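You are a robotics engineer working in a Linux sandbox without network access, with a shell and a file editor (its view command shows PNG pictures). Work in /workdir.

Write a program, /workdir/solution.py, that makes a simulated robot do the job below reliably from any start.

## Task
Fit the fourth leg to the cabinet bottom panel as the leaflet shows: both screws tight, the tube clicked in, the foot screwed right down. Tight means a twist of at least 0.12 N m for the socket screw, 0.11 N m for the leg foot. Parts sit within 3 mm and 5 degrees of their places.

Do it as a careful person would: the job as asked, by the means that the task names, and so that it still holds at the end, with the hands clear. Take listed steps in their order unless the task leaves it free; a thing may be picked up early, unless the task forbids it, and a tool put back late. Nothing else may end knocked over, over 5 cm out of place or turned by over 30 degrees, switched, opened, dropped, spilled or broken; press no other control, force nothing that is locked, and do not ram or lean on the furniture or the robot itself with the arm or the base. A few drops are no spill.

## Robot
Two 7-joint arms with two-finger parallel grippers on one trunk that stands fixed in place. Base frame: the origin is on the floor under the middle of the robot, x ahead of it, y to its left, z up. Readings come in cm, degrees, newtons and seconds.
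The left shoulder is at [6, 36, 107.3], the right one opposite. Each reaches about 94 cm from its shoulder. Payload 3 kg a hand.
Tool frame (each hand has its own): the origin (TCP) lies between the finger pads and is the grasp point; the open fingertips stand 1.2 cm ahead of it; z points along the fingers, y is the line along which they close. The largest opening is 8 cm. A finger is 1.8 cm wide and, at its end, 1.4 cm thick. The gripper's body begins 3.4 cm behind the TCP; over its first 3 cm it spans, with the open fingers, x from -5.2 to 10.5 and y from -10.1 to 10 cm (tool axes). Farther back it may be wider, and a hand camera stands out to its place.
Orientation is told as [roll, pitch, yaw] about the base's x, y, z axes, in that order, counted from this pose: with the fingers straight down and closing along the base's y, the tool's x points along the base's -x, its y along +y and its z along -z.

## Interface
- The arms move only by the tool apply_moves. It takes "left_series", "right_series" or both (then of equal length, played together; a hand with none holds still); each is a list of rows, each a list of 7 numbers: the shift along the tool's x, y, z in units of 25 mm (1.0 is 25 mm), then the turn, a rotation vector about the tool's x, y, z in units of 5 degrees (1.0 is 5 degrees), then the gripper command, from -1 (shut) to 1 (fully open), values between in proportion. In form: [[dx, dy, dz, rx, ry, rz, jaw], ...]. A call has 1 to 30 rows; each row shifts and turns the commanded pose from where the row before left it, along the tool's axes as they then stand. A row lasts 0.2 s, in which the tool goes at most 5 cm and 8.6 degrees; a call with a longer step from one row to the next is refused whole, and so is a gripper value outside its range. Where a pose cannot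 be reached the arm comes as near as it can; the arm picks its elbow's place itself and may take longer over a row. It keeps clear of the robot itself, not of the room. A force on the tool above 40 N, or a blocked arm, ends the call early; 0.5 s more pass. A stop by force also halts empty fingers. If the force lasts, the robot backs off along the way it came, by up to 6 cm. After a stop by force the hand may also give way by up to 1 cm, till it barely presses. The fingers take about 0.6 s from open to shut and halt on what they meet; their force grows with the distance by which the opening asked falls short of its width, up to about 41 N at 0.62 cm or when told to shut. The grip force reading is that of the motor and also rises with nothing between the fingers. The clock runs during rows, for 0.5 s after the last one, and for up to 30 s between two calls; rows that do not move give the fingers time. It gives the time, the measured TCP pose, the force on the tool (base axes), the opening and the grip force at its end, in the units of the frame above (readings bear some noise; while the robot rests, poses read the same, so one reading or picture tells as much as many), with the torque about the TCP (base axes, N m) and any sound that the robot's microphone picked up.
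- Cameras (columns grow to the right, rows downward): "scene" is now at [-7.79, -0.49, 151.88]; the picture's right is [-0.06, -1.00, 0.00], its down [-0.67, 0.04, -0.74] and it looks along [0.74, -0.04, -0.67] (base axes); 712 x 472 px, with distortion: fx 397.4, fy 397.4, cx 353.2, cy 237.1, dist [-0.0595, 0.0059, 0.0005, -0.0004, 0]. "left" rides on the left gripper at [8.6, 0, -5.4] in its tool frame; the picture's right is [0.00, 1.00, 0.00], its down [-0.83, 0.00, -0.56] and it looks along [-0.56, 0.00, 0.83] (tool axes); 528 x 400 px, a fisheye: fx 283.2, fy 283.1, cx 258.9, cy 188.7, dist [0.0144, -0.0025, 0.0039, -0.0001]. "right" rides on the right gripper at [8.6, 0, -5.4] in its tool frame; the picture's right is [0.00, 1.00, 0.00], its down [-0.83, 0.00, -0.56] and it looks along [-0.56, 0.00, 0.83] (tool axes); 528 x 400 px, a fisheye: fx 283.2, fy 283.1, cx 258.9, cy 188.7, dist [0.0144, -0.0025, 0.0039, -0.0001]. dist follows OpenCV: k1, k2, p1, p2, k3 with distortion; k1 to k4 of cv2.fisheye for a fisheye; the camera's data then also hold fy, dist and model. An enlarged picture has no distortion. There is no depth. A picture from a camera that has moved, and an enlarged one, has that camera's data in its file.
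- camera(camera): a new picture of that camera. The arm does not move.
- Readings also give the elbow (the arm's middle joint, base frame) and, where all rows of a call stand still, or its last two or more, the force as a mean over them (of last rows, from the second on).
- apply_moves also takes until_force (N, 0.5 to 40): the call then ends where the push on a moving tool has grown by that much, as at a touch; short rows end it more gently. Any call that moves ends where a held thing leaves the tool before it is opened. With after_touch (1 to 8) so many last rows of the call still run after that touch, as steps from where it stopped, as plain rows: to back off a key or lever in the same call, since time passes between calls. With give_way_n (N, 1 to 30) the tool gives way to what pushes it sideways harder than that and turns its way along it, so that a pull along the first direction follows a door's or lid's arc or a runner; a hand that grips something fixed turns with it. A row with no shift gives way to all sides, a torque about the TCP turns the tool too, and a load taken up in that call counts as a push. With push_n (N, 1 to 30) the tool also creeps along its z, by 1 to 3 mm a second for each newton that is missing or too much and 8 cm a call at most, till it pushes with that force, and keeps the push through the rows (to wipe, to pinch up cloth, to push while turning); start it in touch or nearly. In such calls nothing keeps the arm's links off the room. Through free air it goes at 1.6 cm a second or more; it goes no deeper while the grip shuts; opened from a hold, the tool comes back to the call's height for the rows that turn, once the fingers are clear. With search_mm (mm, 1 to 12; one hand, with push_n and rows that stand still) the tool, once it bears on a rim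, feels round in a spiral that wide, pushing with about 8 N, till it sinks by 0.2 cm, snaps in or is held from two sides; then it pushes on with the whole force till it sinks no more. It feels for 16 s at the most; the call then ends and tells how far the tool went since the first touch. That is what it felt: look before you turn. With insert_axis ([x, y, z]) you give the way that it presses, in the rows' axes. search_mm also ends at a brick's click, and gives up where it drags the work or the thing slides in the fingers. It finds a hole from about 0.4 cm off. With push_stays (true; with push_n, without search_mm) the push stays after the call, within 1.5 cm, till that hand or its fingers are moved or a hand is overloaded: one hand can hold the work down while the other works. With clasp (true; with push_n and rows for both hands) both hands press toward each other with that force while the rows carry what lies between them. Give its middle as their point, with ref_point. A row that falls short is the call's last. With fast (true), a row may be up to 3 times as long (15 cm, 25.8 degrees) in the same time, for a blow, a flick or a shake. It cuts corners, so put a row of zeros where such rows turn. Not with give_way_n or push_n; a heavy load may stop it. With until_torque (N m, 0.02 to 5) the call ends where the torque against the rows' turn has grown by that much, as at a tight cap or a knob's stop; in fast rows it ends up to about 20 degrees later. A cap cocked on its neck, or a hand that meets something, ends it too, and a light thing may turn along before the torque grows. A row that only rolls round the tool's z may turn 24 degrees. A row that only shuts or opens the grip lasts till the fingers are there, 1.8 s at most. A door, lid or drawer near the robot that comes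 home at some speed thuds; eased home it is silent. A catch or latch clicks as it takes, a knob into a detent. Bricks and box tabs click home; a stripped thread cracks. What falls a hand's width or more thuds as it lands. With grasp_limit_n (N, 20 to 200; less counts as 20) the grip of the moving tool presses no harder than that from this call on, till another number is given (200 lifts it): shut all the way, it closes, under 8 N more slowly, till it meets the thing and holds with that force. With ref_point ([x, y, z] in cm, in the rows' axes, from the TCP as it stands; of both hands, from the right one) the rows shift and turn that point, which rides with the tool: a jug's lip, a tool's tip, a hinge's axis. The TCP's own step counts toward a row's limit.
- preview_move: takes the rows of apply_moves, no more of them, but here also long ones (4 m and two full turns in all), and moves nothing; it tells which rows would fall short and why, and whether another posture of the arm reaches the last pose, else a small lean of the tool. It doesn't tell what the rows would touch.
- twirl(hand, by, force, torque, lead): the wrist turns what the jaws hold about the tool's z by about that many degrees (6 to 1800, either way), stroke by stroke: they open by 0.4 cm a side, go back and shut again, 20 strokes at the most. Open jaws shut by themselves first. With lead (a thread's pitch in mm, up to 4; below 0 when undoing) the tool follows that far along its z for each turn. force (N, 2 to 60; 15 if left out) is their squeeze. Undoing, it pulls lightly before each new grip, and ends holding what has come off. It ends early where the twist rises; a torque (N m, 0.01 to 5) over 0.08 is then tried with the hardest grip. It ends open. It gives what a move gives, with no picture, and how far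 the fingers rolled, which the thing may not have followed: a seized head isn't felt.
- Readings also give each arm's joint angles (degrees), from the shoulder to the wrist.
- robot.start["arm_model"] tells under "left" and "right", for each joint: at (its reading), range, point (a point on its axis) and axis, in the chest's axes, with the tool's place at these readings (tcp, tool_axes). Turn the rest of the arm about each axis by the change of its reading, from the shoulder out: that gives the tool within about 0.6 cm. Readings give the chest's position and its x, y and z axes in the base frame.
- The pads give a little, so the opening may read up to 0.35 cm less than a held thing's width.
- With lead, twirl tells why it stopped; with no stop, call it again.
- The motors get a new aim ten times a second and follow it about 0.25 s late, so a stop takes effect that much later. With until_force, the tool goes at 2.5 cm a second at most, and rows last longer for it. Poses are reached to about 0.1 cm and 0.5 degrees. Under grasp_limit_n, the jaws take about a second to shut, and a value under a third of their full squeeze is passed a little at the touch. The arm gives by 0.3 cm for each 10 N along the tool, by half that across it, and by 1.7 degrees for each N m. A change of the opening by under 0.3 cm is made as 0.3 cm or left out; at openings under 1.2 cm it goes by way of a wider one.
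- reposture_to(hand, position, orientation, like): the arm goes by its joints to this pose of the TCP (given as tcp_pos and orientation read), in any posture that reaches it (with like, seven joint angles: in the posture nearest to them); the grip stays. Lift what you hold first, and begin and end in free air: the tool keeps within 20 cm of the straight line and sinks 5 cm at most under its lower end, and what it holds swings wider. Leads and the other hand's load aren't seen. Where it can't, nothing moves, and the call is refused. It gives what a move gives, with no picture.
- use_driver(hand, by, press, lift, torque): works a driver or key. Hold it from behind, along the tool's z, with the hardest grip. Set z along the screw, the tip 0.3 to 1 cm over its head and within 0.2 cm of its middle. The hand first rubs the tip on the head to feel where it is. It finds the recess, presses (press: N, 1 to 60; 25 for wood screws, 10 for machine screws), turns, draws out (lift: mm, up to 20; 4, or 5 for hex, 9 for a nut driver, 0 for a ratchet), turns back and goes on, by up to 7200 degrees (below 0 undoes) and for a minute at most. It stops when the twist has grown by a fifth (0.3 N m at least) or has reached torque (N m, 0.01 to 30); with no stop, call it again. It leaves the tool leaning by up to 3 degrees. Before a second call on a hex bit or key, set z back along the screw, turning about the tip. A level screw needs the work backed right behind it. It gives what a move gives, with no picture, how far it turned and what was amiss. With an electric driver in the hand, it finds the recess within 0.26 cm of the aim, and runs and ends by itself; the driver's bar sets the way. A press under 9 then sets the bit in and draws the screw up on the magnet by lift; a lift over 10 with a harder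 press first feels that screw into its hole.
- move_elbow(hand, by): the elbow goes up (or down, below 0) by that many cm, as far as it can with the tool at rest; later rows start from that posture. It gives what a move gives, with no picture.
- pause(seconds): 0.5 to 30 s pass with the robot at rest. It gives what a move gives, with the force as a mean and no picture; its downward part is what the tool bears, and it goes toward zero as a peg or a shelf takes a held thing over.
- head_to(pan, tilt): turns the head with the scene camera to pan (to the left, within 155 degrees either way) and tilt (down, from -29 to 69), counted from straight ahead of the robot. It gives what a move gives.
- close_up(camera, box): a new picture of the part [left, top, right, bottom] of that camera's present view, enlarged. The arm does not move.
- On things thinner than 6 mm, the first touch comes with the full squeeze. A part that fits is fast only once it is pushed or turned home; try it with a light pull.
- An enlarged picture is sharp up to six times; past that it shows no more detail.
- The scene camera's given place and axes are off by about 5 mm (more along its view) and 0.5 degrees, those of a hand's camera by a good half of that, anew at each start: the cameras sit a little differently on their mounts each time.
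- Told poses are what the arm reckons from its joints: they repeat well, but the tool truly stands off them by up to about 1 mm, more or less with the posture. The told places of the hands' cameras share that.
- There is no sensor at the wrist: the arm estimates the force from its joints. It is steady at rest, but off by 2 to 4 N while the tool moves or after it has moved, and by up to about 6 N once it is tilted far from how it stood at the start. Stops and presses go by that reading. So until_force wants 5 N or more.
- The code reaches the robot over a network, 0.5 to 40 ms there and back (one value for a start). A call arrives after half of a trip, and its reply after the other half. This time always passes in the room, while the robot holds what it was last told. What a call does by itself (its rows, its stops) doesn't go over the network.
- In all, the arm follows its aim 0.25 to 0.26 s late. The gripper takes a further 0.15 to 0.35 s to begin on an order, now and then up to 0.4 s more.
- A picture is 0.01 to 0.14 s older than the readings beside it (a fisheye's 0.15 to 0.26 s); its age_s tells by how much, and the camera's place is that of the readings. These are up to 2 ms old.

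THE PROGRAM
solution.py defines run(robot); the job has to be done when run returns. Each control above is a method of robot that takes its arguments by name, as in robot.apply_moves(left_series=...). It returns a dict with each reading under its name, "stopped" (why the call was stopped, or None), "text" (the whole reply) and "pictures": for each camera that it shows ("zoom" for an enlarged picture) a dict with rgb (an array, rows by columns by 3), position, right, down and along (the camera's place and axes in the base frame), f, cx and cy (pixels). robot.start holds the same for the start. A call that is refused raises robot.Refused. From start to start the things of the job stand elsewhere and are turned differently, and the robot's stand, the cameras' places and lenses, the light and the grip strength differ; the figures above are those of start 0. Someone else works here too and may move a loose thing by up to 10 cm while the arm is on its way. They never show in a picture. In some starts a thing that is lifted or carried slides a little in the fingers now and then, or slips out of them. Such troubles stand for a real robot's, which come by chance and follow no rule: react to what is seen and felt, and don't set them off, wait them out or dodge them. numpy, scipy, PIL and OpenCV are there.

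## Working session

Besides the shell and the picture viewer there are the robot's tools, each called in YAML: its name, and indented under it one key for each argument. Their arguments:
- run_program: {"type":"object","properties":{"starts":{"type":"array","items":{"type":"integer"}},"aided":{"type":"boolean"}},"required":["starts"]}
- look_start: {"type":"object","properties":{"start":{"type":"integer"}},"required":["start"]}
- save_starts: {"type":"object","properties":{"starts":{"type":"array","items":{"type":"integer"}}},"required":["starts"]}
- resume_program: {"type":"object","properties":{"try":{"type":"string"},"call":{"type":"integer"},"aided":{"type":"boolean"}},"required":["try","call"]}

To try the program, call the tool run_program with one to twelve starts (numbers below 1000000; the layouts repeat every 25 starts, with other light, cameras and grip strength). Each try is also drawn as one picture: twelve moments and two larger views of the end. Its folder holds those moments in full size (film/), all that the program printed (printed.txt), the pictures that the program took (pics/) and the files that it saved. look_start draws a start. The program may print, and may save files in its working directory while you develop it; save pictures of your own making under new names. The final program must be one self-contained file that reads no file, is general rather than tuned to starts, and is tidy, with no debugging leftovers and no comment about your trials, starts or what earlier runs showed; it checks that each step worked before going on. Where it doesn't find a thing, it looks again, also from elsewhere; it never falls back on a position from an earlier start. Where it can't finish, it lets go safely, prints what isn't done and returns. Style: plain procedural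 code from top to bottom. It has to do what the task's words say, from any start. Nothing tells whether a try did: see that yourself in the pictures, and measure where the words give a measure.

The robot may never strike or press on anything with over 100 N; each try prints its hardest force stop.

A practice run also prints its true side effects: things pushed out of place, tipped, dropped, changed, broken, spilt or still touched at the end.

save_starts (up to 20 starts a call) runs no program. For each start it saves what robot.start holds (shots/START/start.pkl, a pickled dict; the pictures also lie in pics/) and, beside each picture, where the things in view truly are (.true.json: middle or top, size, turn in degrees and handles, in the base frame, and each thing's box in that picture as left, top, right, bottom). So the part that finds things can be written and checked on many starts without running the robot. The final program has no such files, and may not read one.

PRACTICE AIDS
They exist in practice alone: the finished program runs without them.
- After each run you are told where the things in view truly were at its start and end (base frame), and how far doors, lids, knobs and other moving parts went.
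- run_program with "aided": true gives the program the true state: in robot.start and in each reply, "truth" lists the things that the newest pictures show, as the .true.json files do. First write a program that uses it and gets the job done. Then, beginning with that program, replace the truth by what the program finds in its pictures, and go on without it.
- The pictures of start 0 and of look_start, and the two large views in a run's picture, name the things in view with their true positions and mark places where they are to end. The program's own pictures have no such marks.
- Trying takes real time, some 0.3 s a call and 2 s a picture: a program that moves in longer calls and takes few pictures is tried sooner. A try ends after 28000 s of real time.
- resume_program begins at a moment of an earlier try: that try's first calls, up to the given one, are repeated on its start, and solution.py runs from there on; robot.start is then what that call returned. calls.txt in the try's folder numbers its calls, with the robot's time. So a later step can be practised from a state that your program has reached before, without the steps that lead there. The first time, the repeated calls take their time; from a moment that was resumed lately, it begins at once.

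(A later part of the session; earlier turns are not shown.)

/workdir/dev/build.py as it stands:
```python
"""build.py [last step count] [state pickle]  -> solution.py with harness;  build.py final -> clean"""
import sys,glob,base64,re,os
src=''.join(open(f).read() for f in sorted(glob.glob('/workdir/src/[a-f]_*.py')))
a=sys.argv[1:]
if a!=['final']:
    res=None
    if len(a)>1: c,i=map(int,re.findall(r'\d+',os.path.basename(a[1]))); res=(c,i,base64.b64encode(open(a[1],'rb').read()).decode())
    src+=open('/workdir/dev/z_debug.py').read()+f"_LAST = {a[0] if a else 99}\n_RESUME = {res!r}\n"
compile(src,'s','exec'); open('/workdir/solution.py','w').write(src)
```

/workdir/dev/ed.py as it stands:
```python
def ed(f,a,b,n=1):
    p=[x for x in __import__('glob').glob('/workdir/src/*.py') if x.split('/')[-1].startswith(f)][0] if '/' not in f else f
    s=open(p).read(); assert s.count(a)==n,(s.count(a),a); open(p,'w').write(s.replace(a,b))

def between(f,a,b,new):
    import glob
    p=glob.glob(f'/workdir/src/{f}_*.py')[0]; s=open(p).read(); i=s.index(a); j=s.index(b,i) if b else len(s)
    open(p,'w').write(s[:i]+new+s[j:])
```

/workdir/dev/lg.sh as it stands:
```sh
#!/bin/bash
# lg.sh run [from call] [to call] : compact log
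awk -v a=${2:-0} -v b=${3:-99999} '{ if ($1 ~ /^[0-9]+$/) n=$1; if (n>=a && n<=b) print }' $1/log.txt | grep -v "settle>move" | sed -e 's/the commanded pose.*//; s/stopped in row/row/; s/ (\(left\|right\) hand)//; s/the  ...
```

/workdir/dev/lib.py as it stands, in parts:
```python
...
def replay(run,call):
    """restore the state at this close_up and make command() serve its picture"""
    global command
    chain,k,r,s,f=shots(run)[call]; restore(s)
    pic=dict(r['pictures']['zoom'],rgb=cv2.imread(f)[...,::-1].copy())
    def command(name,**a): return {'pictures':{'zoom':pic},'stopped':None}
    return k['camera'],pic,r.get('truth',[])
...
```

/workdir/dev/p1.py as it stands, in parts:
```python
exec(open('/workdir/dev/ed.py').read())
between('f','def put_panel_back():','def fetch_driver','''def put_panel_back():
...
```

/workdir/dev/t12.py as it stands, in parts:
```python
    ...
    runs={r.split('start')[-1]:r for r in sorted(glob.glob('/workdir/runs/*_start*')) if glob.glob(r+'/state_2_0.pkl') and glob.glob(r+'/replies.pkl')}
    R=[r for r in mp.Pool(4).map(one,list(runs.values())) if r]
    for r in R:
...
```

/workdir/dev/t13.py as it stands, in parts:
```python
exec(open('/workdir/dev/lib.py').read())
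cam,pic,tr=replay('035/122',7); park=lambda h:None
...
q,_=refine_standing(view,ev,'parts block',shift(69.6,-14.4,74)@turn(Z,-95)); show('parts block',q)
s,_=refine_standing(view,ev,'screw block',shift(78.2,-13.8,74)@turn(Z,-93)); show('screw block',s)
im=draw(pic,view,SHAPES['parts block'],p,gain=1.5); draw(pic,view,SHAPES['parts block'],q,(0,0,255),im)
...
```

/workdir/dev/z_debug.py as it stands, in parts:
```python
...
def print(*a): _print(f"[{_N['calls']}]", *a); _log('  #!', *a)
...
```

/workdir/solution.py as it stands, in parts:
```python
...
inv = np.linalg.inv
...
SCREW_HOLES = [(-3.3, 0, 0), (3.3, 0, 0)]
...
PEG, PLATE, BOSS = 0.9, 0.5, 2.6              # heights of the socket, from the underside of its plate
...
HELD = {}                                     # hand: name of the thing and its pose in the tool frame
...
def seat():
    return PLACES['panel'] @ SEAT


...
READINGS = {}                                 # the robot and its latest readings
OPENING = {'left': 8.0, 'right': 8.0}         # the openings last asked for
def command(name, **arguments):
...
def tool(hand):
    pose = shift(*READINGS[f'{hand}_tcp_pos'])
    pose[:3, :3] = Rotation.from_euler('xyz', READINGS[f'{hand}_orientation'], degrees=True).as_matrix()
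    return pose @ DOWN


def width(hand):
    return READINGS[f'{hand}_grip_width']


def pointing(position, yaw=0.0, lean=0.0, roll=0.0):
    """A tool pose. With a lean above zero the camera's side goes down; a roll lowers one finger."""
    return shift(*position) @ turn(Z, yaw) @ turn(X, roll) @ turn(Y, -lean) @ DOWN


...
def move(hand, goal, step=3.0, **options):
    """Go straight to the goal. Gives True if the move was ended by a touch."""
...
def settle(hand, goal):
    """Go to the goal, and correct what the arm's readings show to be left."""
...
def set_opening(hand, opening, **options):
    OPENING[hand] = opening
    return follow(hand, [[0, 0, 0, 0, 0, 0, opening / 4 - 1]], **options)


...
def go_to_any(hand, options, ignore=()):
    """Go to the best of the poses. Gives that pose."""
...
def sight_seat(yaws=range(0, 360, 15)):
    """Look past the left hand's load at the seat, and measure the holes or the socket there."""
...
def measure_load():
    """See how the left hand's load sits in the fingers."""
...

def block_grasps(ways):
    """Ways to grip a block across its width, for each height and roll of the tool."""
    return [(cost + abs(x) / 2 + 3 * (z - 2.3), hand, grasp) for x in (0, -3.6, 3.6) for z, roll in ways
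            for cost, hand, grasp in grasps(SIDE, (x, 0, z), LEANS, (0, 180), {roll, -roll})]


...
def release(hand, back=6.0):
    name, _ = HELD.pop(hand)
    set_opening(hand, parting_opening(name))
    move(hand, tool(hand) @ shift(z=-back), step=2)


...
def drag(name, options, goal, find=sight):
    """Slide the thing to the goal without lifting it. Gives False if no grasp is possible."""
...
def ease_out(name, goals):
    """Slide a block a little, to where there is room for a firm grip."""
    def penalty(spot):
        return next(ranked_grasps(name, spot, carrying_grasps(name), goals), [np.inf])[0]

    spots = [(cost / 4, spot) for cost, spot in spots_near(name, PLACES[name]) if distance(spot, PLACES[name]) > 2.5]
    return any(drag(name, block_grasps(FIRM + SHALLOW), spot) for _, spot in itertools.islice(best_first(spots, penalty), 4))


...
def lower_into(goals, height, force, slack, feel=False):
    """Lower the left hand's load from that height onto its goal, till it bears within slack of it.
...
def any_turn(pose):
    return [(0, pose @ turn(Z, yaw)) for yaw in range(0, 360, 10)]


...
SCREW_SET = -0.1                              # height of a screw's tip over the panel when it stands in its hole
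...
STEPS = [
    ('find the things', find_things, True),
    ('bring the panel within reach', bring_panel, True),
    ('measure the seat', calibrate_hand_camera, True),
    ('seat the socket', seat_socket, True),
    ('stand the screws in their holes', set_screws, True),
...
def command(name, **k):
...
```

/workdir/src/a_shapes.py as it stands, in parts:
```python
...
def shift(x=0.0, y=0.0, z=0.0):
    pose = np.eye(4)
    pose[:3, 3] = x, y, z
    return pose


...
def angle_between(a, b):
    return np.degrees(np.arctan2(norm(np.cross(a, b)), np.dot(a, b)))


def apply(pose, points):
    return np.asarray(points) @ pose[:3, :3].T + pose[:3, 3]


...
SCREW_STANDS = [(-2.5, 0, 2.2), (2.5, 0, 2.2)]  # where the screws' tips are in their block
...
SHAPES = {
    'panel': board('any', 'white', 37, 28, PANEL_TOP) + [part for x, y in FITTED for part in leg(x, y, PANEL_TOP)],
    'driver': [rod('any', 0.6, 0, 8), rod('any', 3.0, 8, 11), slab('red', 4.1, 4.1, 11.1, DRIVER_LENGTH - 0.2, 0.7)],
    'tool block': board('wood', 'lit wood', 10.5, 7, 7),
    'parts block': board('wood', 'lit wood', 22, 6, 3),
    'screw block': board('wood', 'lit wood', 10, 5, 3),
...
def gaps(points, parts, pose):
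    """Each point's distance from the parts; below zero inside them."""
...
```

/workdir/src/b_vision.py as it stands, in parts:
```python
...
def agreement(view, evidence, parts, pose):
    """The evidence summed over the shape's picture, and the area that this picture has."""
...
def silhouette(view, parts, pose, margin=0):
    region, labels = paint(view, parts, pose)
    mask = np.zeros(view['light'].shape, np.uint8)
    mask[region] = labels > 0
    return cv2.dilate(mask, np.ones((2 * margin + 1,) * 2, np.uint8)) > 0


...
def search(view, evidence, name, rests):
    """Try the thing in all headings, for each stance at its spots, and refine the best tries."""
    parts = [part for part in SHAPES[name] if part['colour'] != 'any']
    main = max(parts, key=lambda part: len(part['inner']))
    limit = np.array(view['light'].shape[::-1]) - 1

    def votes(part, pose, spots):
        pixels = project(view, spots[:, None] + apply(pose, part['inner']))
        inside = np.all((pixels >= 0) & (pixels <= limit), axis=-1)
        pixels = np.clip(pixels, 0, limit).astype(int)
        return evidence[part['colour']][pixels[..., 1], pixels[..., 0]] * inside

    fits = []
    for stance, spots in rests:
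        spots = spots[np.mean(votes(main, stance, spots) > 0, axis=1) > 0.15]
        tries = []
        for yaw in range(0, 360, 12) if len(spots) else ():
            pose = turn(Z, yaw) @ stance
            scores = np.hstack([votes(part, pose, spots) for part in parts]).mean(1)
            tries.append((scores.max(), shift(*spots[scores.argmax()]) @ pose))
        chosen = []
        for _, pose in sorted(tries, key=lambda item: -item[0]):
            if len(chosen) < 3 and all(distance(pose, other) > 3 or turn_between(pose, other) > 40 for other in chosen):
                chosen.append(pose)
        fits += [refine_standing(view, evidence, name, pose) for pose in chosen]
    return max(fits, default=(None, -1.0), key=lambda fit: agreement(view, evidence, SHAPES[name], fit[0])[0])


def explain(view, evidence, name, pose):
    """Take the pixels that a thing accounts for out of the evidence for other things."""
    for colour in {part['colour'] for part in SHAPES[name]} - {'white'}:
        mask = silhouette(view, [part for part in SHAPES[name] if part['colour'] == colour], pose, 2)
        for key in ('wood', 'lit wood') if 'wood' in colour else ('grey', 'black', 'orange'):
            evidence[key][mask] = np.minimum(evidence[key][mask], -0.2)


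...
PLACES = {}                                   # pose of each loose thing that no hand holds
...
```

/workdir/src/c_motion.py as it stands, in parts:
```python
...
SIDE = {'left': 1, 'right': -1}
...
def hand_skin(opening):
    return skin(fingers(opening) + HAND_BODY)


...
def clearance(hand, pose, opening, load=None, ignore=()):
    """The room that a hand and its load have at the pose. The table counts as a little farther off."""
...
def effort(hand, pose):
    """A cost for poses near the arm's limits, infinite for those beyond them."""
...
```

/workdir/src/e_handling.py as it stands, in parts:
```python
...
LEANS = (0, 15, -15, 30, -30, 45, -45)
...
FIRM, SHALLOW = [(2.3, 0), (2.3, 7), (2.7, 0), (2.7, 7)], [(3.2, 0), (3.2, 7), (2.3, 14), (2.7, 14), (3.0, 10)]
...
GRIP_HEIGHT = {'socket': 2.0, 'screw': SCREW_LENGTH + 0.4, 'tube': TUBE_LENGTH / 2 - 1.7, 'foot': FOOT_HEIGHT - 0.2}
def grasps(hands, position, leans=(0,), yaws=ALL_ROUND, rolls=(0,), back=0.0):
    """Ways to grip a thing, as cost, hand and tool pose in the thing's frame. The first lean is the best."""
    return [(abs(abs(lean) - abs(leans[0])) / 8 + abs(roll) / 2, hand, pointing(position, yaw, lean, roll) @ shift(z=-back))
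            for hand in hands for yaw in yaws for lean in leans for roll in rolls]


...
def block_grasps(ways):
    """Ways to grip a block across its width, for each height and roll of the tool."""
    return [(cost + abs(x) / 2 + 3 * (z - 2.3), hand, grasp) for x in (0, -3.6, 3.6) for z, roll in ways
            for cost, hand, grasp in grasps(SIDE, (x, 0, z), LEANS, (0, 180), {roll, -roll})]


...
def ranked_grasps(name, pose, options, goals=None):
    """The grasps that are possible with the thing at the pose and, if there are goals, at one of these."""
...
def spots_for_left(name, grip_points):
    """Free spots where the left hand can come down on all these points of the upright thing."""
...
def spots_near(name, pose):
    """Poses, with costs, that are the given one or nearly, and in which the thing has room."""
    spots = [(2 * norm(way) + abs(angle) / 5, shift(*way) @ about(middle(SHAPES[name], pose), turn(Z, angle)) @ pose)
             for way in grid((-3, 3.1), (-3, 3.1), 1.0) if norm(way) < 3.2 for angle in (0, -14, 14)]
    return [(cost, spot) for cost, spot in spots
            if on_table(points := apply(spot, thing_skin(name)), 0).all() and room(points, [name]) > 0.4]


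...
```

View /workdir/my/a.png

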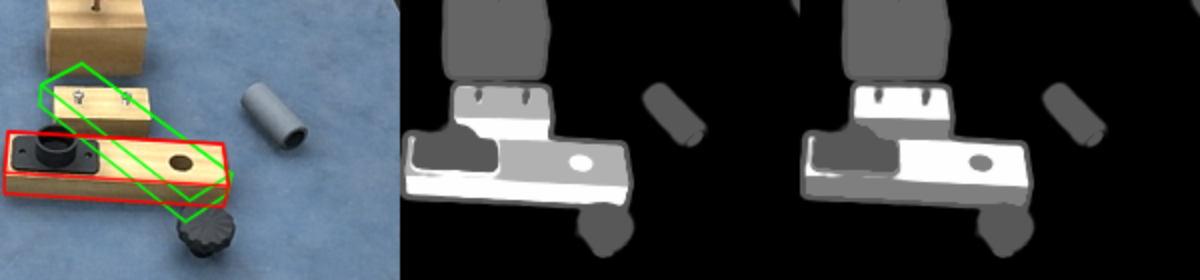

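```bash
cd /workdir && python3 - <<'EOF'
exec(open('/workdir/dev/ed.py').read())
ed('b', """            tries.append((scores.max(), shift(*spots[scores.argmax()]) @ pose))
        chosen = []
        for _, pose in sorted(tries, key=lambda item: -item[0]):
            if len(chosen) < 3 and all(""", """            tries += [shift(*spot) @ pose for spot in spots[np.argsort(-scores)[:4]]]
        chosen = []
        for pose in sorted(tries, key=lambda pose: -agreement(view, evidence, SHAPES[name], pose)[0]):
            if len(chosen) < 4 and all(""")
ed('b', """    for colour in {part['colour'] for part in SHAPES[name]} - {'white'}:
        mask = silhouette(view, [part for part in SHAPES[name] if part['colour'] == colour], pose, 2)
""", """    parts = SHAPES[name][2:] if name == 'panel' else SHAPES[name]
    for colour in {part['colour'] for part in parts}:
        mask = silhouette(view, [part for part in parts if part['colour'] == colour], pose, 2)
""")
EOF
sed -i 's/mp.Pool(4)/mp.Pool(2)/' dev/t12.py; time python3 dev/t12.py
```

```text
('023_start102', ['socket 1.2cm 11deg', 'foot 2.9cm 0deg'], 3.6, np.float64(1.46))
('028_start103', ['foot 1.6cm 0deg'], 3.6, np.float64(0.6))
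('031_start113', ['foot 2.0cm 0deg'], 3.6, np.float64(0.47))
('031_start115', ['tube 3.9cm 0deg'], 3.4, np.float64(0.63))
('035_start127', ['socket 0.5cm 11deg', 'foot 1.7cm 0deg'], 3.4, np.float64(0.94))
('035_start128', ['foot 2.8cm 0deg'], 3.4, np.float64(1.44))
('035_start129', ['foot 1.9cm 0deg'], 3.3, np.float64(0.39))
30 runs; time 3.4566666666666666 worst [np.float64(1.07), np.float64(1.12), np.float64(1.14), np.float64(1.18), np.float64(1.23), np.float64(1.38), np.float64(1.44), np.float64(1.46)]
real	0m57.773s
user	1m44.210s
sys	0m1.153s
```

```bash
cd /workdir && cat > dev/t14.py <<'EOF'
exec(open('/workdir/dev/lib.py').read())
import time
cam,pic,tr=replay('031/111',76)
name='screw block'
goals=spots_for_left(name, np.add(SCREW_STANDS, GRIP_HEIGHT['screw'] * Z)); print(len(goals))
def show(opts,pose,g=None):
    for c,(h,gr) in itertools.islice(ranked_grasps(name,pose,opts,g),3):
        p=pose@gr; print('  ',round(c,1),h,gr[:3,3],'lean',round(angle_between(p[:3,2],-Z)),'roll',round(np.degrees(np.arcsin(p[2,1]))),'room',round(clearance(h,p,6.2,ignore=[name]),2))
print('firm');show(block_grasps(FIRM),PLACES[name]); print('shallow'); show(block_grasps(SHALLOW),PLACES[name])
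best=[]
for c,h,gr in block_grasps(FIRM+SHALLOW):
    p=PLACES[name]@gr
    if effort(h,p)<np.inf: 
        pts=apply(p,hand_skin(6.2)); d={n:round(gaps(pts,SHAPES[n],PLACES[n]).min(),2) for n in PLACES if n!=name}; d['table']=round(8*(pts[:,2].min()-74),2)
        best.append((min(d.values()),h,gr[:3,3],round(angle_between(p[:3,2],-Z)),round(np.degrees(np.arcsin(p[2,1]))),sorted(d.items(),key=lambda x:x[1])[:2]))
for b in sorted(best,key=lambda b:-b[0])[:8]: print(b)
print(len(spots_near(name,PLACES[name])))
print([(t['name'],t['centre'],t['yaw']) for t in tr if 'block' in t['name']])
EOF
python3 dev/t14.py; W=200 dev/lg.sh runs/031_start111 53 76 | cut -c1-200
```

```text
112
firm
shallow
(np.float64(0.21), 'right', array([3.6, 0. , 2.7]), 14, -14, [('driver', np.float64(0.21)), ('tool block', np.float64(0.77))])
(np.float64(0.1), 'right', array([3.6, 0. , 3. ]), 10, -10, [('driver', np.float64(0.1)), ('tool block', np.float64(0.57))])
(np.float64(0.04), 'right', array([3.6, 0. , 3.2]), 7, -7, [('driver', np.float64(0.04)), ('tool block', np.float64(0.44))])
(np.float64(-0.06), 'right', array([3.6, 0. , 2.7]), 7, -7, [('tool block', np.float64(-0.06)), ('driver', np.float64(0.04))])
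(np.float64(-0.09), 'right', array([-3.6,  0. ,  3.2]), 31, -7, [('tool block', np.float64(-0.09)), ('driver', np.float64(0.38))])
(np.float64(-0.09), 'right', array([-3.6,  0. ,  3.2]), 31, 7, [('tool block', np.float64(-0.09)), ('driver', np.float64(0.38))])
(np.float64(-0.11), 'right', array([3.6, 0. , 2.3]), 14, -14, [('table', np.float64(-0.11)), ('driver', np.float64(0.25))])
(np.float64(-0.15), 'right', array([-3.6,  0. ,  3. ]), 31, -10, [('tool block', np.float64(-0.15)), ('parts block', np.float64(0.09))])
108
[]
53 t69 park>go>travel L [ 39.91 54.82 104.26] [ 0 0 -110] F[ 1 0 -1] w6.84 j[ 13 7 57 -144]
55 t74 drag>take>travel R [77.93 -4.7 86.4 ] [-14 0 72] F[ 0 -1 0] w6.2 j[ 3 -16 46 -37]
57 t75 take>sight>look close_up
 # seen screw block err [0.02 0.04 0. ] tilt 0.0/0 yaw 0.2
59 t80 lift>take>travel R [ 66.57 -17.73 86.25] [ 0 0 78] F[-2 -2 1] w7.4 j[ 8 -6 41 -57]
61 t81 take>sight>look close_up
 # seen parts block err [-0.22 -0.51 0. ] tilt 0.0/0 yaw 0.3
 # seen foot err [-0.21 0.24 0.08] tilt 60.0/60 yaw 19.2
63 t83 lift>take>travel R [ 66.85 -18.92 86.26] [ 0 0 78] F[ 1 -1 -1] w7.4 j[ 8 -6 42 -59]
65 t86 take>grip>move R [ 66.8 -19.03 76.31] [ 0 0 78] F[0 0 1] w7.4 j[ 7 -8 32 -58]
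66 t87 take>grip>set_opening R [ 66.77 -18.98 76.31] [ 0 0 78] F[-1 -1 1] w6.0 j[ 6 -8 31 -58]
67 t88 lift>take>move R [ 66.72 -19.02 80.33] [ 0 0 78] F[-1 -2 -2] w6.0 j[ 7 -7 35 -58]
69 t89 set_down>go_over>travel R [ 64.06 -21.13 78.3 ] [ 0 0 78] F[ 2 -1 -2] w6.0 j[ 7 -8 30 -58]
70 t91 clear_away>set_down>move R [ 64.02 -21.08 76.32] [ 0 0 78] F[ 2 1 -2] w6.0 j[ 6 -8 28 -58] |stopped: row 7: TOUCH; 
71 t92 set_down>release>set_opening R [ 64.02 -21.08 76.32] [ 0 0 78] F[2 1 0] w7.4 j[ 6 -8 28 -58]
72 t94 set_down>release>move R [ 63.99 -21.13 82.27] [ 0 0 78] F[ 0 -2 -1] w7.4 j[ 8 -7 34 -59]
 #! Trouble: no hand can move the screw block
73 t96 recover>move R [ 63.98 -21.05 87.22] [ 0 0 78] F[ 0 -1 1] w7.4 j[ 9 -6 39 -59]
75 t99 park>go>travel R [ 39.9 -54.9 104.12] [ 0 0 78] F[ 0 -1 2] w7.4 j[ -11 -6 56 -102]
76 t99 recover>survey>look close_up
 #! Trouble: no hand can move the screw block
```

```bash
cd /workdir && cat > dev/t14.py <<'EOF'
exec(open('/workdir/dev/lib.py').read())
cam,pic,tr=replay('031/111',76)
name='screw block'
def best(opts,tag,op=6.2):
    out=[]
    for c,h,gr in opts:
        p=PLACES[name]@gr
        if effort(h,p)<np.inf: 
            pts=apply(p,hand_skin(op)); d={n:round(float(gaps(pts,SHAPES[n],PLACES[n]).min()),2) for n in PLACES if n!=name}; d['table']=round(8*float(pts[:,2].min()-74),2)
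            out.append((min(d.values()),h,gr[:3,3],round(angle_between(p[:3,2],-Z)),round(np.degrees(np.arcsin(p[2,1]))),sorted(d.items(),key=lambda x:x[1])[:2]))
    print(tag)
    for b in sorted(out,key=lambda b:-b[0])[:2]: print('  ',b)
for ways,t in((FIRM,'firm'),(SHALLOW,'shallow')):
    best([o for x in(-4.5,4.5) for z,r in ways for o in grasps(SIDE,(x,0,z),LEANS,(0,180),{r,-r})],t+' x4.5')
    for dy in (15,25): best([o for x in(-3,0,3) for z,r in ways for o in grasps(SIDE,(x,0,z),LEANS,(dy,-dy,180+dy,180-dy),{r,-r})],t+f' yaw{dy}',7.8)
best([o for x in (0,) for o in grasps(SIDE,(x,0,4.2),(0,15,-15))],'press',0)
EOF
python3 dev/t14.py
```

```text
firm x4.5
   (-0.26, 'right', array([-4.5,  0. ,  2.7]), 17, -7, [('driver', -0.26), ('tool block', 0.02)])
   (-0.38, 'right', array([-4.5,  0. ,  2.3]), 17, -7, [('tool block', -0.38), ('driver', -0.26)])
firm yaw15
   (0.21, 'right', array([-3. ,  0. ,  2.7]), 31, -7, [('tool block', 0.21), ('parts block', 1.11)])
   (0.16, 'right', array([-3. ,  0. ,  2.7]), 17, -7, [('tool block', 0.16), ('driver', 0.41)])
firm yaw25
   (1.75, 'left', array([3. , 0. , 2.7]), 31, -7, [('tool block', 1.75), ('driver', 4.16)])
   (1.6, 'left', array([3. , 0. , 2.3]), 45, -7, [('tool block', 1.6), ('table', 2.52)])
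shallow x4.5
   (0.71, 'right', array([4.5, 0. , 2.7]), 14, -14, [('tool block', 0.71), ('driver', 1.09)])
   (0.57, 'right', array([4.5, 0. , 3. ]), 10, -10, [('tool block', 0.57), ('driver', 0.97)])
shallow yaw15
   (0.78, 'right', array([-3.,  0.,  3.]), 31, -10, [('tool block', 0.78), ('parts block', 1.05)])
   (0.75, 'left', array([3. , 0. , 2.7]), 47, -14, [('tool block', 0.75), ('table', 0.82)])
shallow yaw25
   (1.86, 'right', array([3., 0., 3.]), 18, -10, [('tool block', 1.86), ('parts block', 3.21)])
   (1.75, 'left', array([3. , 0. , 3.2]), 31, -7, [('tool block', 1.75), ('driver', 4.16)])
press
   (3.53, 'right', array([0. , 0. , 4.2]), 15, 0, [('driver', 3.53), ('tool block', 3.65)])
   (3.44, 'right', array([0. , 0. , 4.2]), 15, 0, [('driver', 3.44), ('tool block', 3.67)])
```

```bash
cd /workdir && python3 - <<'EOF'
exec(open('/workdir/dev/ed.py').read())
ed('e', """def block_grasps(ways):
    \"\"\"Ways to grip a block across its width, for each height and roll of the tool.\"\"\"
    return [(cost + abs(x) / 2 + 3 * (z - 2.3), hand, grasp) for x in (0, -3.6, 3.6) for z, roll in ways
            for cost, hand, grasp in grasps(SIDE, (x, 0, z), LEANS, (0, 180), {roll, -roll})]
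""", """def block_grasps(ways, farthest=3.6):
    \"\"\"Ways to grip a block across its width, for each height and roll of the tool.\"\"\"
    return [(cost + abs(x) / 2 + 3 * (z - 2.3), hand, grasp) for x in {0, -3.6, 3.6, -farthest, farthest} for z, roll in ways
            for cost, hand, grasp in grasps(SIDE, (x, 0, z), LEANS, (0, 180), {roll, -roll})]
""")
ed('e', "drag(name, block_grasps(FIRM + SHALLOW), spot)", "drag(name, block_grasps(FIRM + SHALLOW, 4.5), spot)")
EOF
python3 dev/build.py 6 runs/031_start118/state_139_5.pkl && cat >> solution.py <<'EOF'
def _scr(tag):
    t = command('pause', seconds=0.5).get('truth', [])
    print(tag, tool('left')[:3, 3], width('left'), READINGS['left_force'], [(x['centre'], x.get('tilt')) for x in t if x['name'] == 'socket screw'])
def _exp():
    sight_seat()
    top = seat() @ shift(*SCREW_HOLES[0]) @ shift(z=SCREW_SET + GRIP_HEIGHT['screw'])
    OPENING['left'] = 2.4
    pose = go_to_any('left', [(0, top @ pointing((0, 0, 2), yaw)) for yaw in (0, 180)]) @ shift(z=2)
    for depth in (0, 0.62, 0.72):
        settle('left', pose @ shift(z=depth)); _scr(f'at {depth}')
        set_opening('left', 0, grasp_limit_n=20); _scr('shut')
        if width('left') > 0.7:
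            move('left', shift(z=3) @ pose, step=0.5); _scr('up'); break
        set_opening('left', 2.4)
    HELD['left'] = 'screw', inv(pose @ shift(z=depth)) @ top @ shift(z=-GRIP_HEIGHT['screw'] - 1.15)
    sight_seat(); measure_load()
    lower_into(any_turn(seat() @ shift(*SCREW_HOLES[0]) @ shift(z=SCREW_SET)), PLATE - SCREW_SET + 0.3, 5, 0.28)
    release('left'); _scr('end')
STEPS[5] = (STEPS[5][0], _exp, True)
EOF
```

```text
(no output)
```

resume_program:
  try: "031_start118"
  call: 139
  aided: true

```text
start 118: the program ran to its end; ended at 237 s after 82 calls; force stops 0; side effects: none; picture: runs/036_start118/film.png
truly, at the start (base frame, cm): cabinet bottom panel middle [84.0, 18.5, 80.1], turned -100.0 degrees; leg socket middle [62.2, -9.7, 77.8], turned -80.0 degrees; socket screw middle [74.6, -6.6, 77.2], turned 91.0 degrees; socket screw middle [74.7, -11.6, 77.2], turned 91.0 degrees; leg tube middle [72.5, -26.3, 75.7], turned -129.0 degrees; leg foot middle [66.2, -29.1, 76.0], turned 83.0 degrees; cross screwdriver middle [60.3, 20.6, 75.5], turned -87.0 degrees; leg parts block middle [63.2, -15.6, 75.5], turned -80.0 degrees; screw block middle [74.6, -9.1, 75.5], turned -89.0 degrees; electric cross screwdriver middle [89.4, -19.0, 89.9], turned -90.0 degrees; way bar (green end pushed in: it drives in; red: o middle [88.9, -19.0, 84.8], slid to 0.5 (shut -0.5, open 0.5)
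truly, at the end (base frame, cm): cabinet bottom panel middle [84.3, 17.7, 80.1], turned -99.0 degrees; leg socket middle [73.5, 7.4, 76.7], turned 81.0 degrees; socket screw middle [72.9, 4.1, 76.9], turned 128.0 degrees; socket screw middle [74.0, 10.6, 76.6], turned 148.0 degrees; leg tube middle [72.5, -26.3, 75.7], turned -129.0 degrees; leg foot middle [66.2, -29.1, 76.0], turned 83.0 degrees
truly, parts that move: way bar (green end pushed in: it drives in; red: o slides from -5 (shut) to 5 (open) mm: 5 at the start, 5 to 5 on the way, 5 at the end; electric cross screwdriver shaft turns from 0 (shut) to 360 (open) degrees: 0 at the start, 0 to 0 on the way, 0 at the end
[147] at 0 [73.67 11.45 78.35] 2.39 [-0.5, 0.9, 0.2] [([72.5, 4.9, 76.9], 0), ([73.6, 11.4, 75.7], 0)]
[149] shut [73.67 11.45 78.35] 0.0 [-0.4, 0.8, 0.3] [([72.5, 4.9, 76.9], 0), ([73.6, 11.4, 75.7], 0)]
[152] at 0.62 [73.67 11.55 77.66] 2.39 [-0.5, -1.1, 0.9] [([72.5, 4.9, 76.9], 0), ([73.6, 11.4, 75.7], 0)]
[154] shut [73.67 11.55 77.66] 0.99 [-0.5, -1.1, 0.8] [([72.5, 4.9, 76.9], 0), ([73.7, 11.4, 75.8], 1)]
[155] Trouble: stopped in row 8 (left hand): the held thing left the tool; the commanded pose is now the measured one
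[167] at 0 [73.67 11.43 78.3 ] 2.39 [0.6, 1.9, 0.9] [([72.4, 4.9, 76.9], 0), ([73.6, 11.4, 76.5], 0)]
[169] shut [73.61 11.42 78.33] 0.99 [0.5, 1.5, 0.1] [([72.5, 4.9, 76.9], 0), ([73.6, 11.4, 76.6], 0)]
[170] Trouble: stopped in row 6 (left hand): the held thing left the tool; the commanded pose is now the measured one
[182] at 0 [73.85 11.1  78.21] 2.39 [0.1, -0.3, 1.9] [([72.7, 4.6, 76.9], 0), ([73.8, 11.1, 76.6], 0)]
[184] shut [73.83 11.11 78.21] 0.99 [-0.4, -0.2, 1.7] [([72.7, 4.6, 76.9], 0), ([73.8, 11.1, 76.6], 0)]
[186] up [73.88 11.15 81.32] 0.97 [-0.6, 0.9, -10.3] [([72.7, 4.7, 79.8], 7), ([73.8, 11.2, 79.4], 7)]
[188] Trouble: the screw slipped out of the left hand
[200] at 0 [73.87 11.07 78.28] 2.39 [-1.0, 0.6, 0.1] [([72.7, 4.5, 76.9], 0), ([73.8, 11.1, 76.6], 0)]
[202] shut [73.86 11.09 78.29] 0.97 [-0.2, 0.9, 0.5] [([72.7, 4.5, 76.9], 0), ([73.8, 11.0, 76.6], 0)]
[203] Trouble: stopped in row 7 (left hand): the held thing left the tool; the commanded pose is now the measured one
[216] at 0 [74.04 10.75 78.31] 2.39 [-1.2, 0.1, 0.8] [([73.0, 4.2, 76.9], 0), ([74.1, 10.7, 76.6], 0)]
[218] shut [74.06 10.74 78.32] 0.97 [-1.2, 0.2, 1.5] [([73.0, 4.2, 76.9], 0), ([74.0, 10.7, 76.6], 0)]
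[219] Trouble: stopped in row 6 (left hand): the held thing left the tool; the commanded pose is now the measured one
[221] Not done: put the screw block back
```

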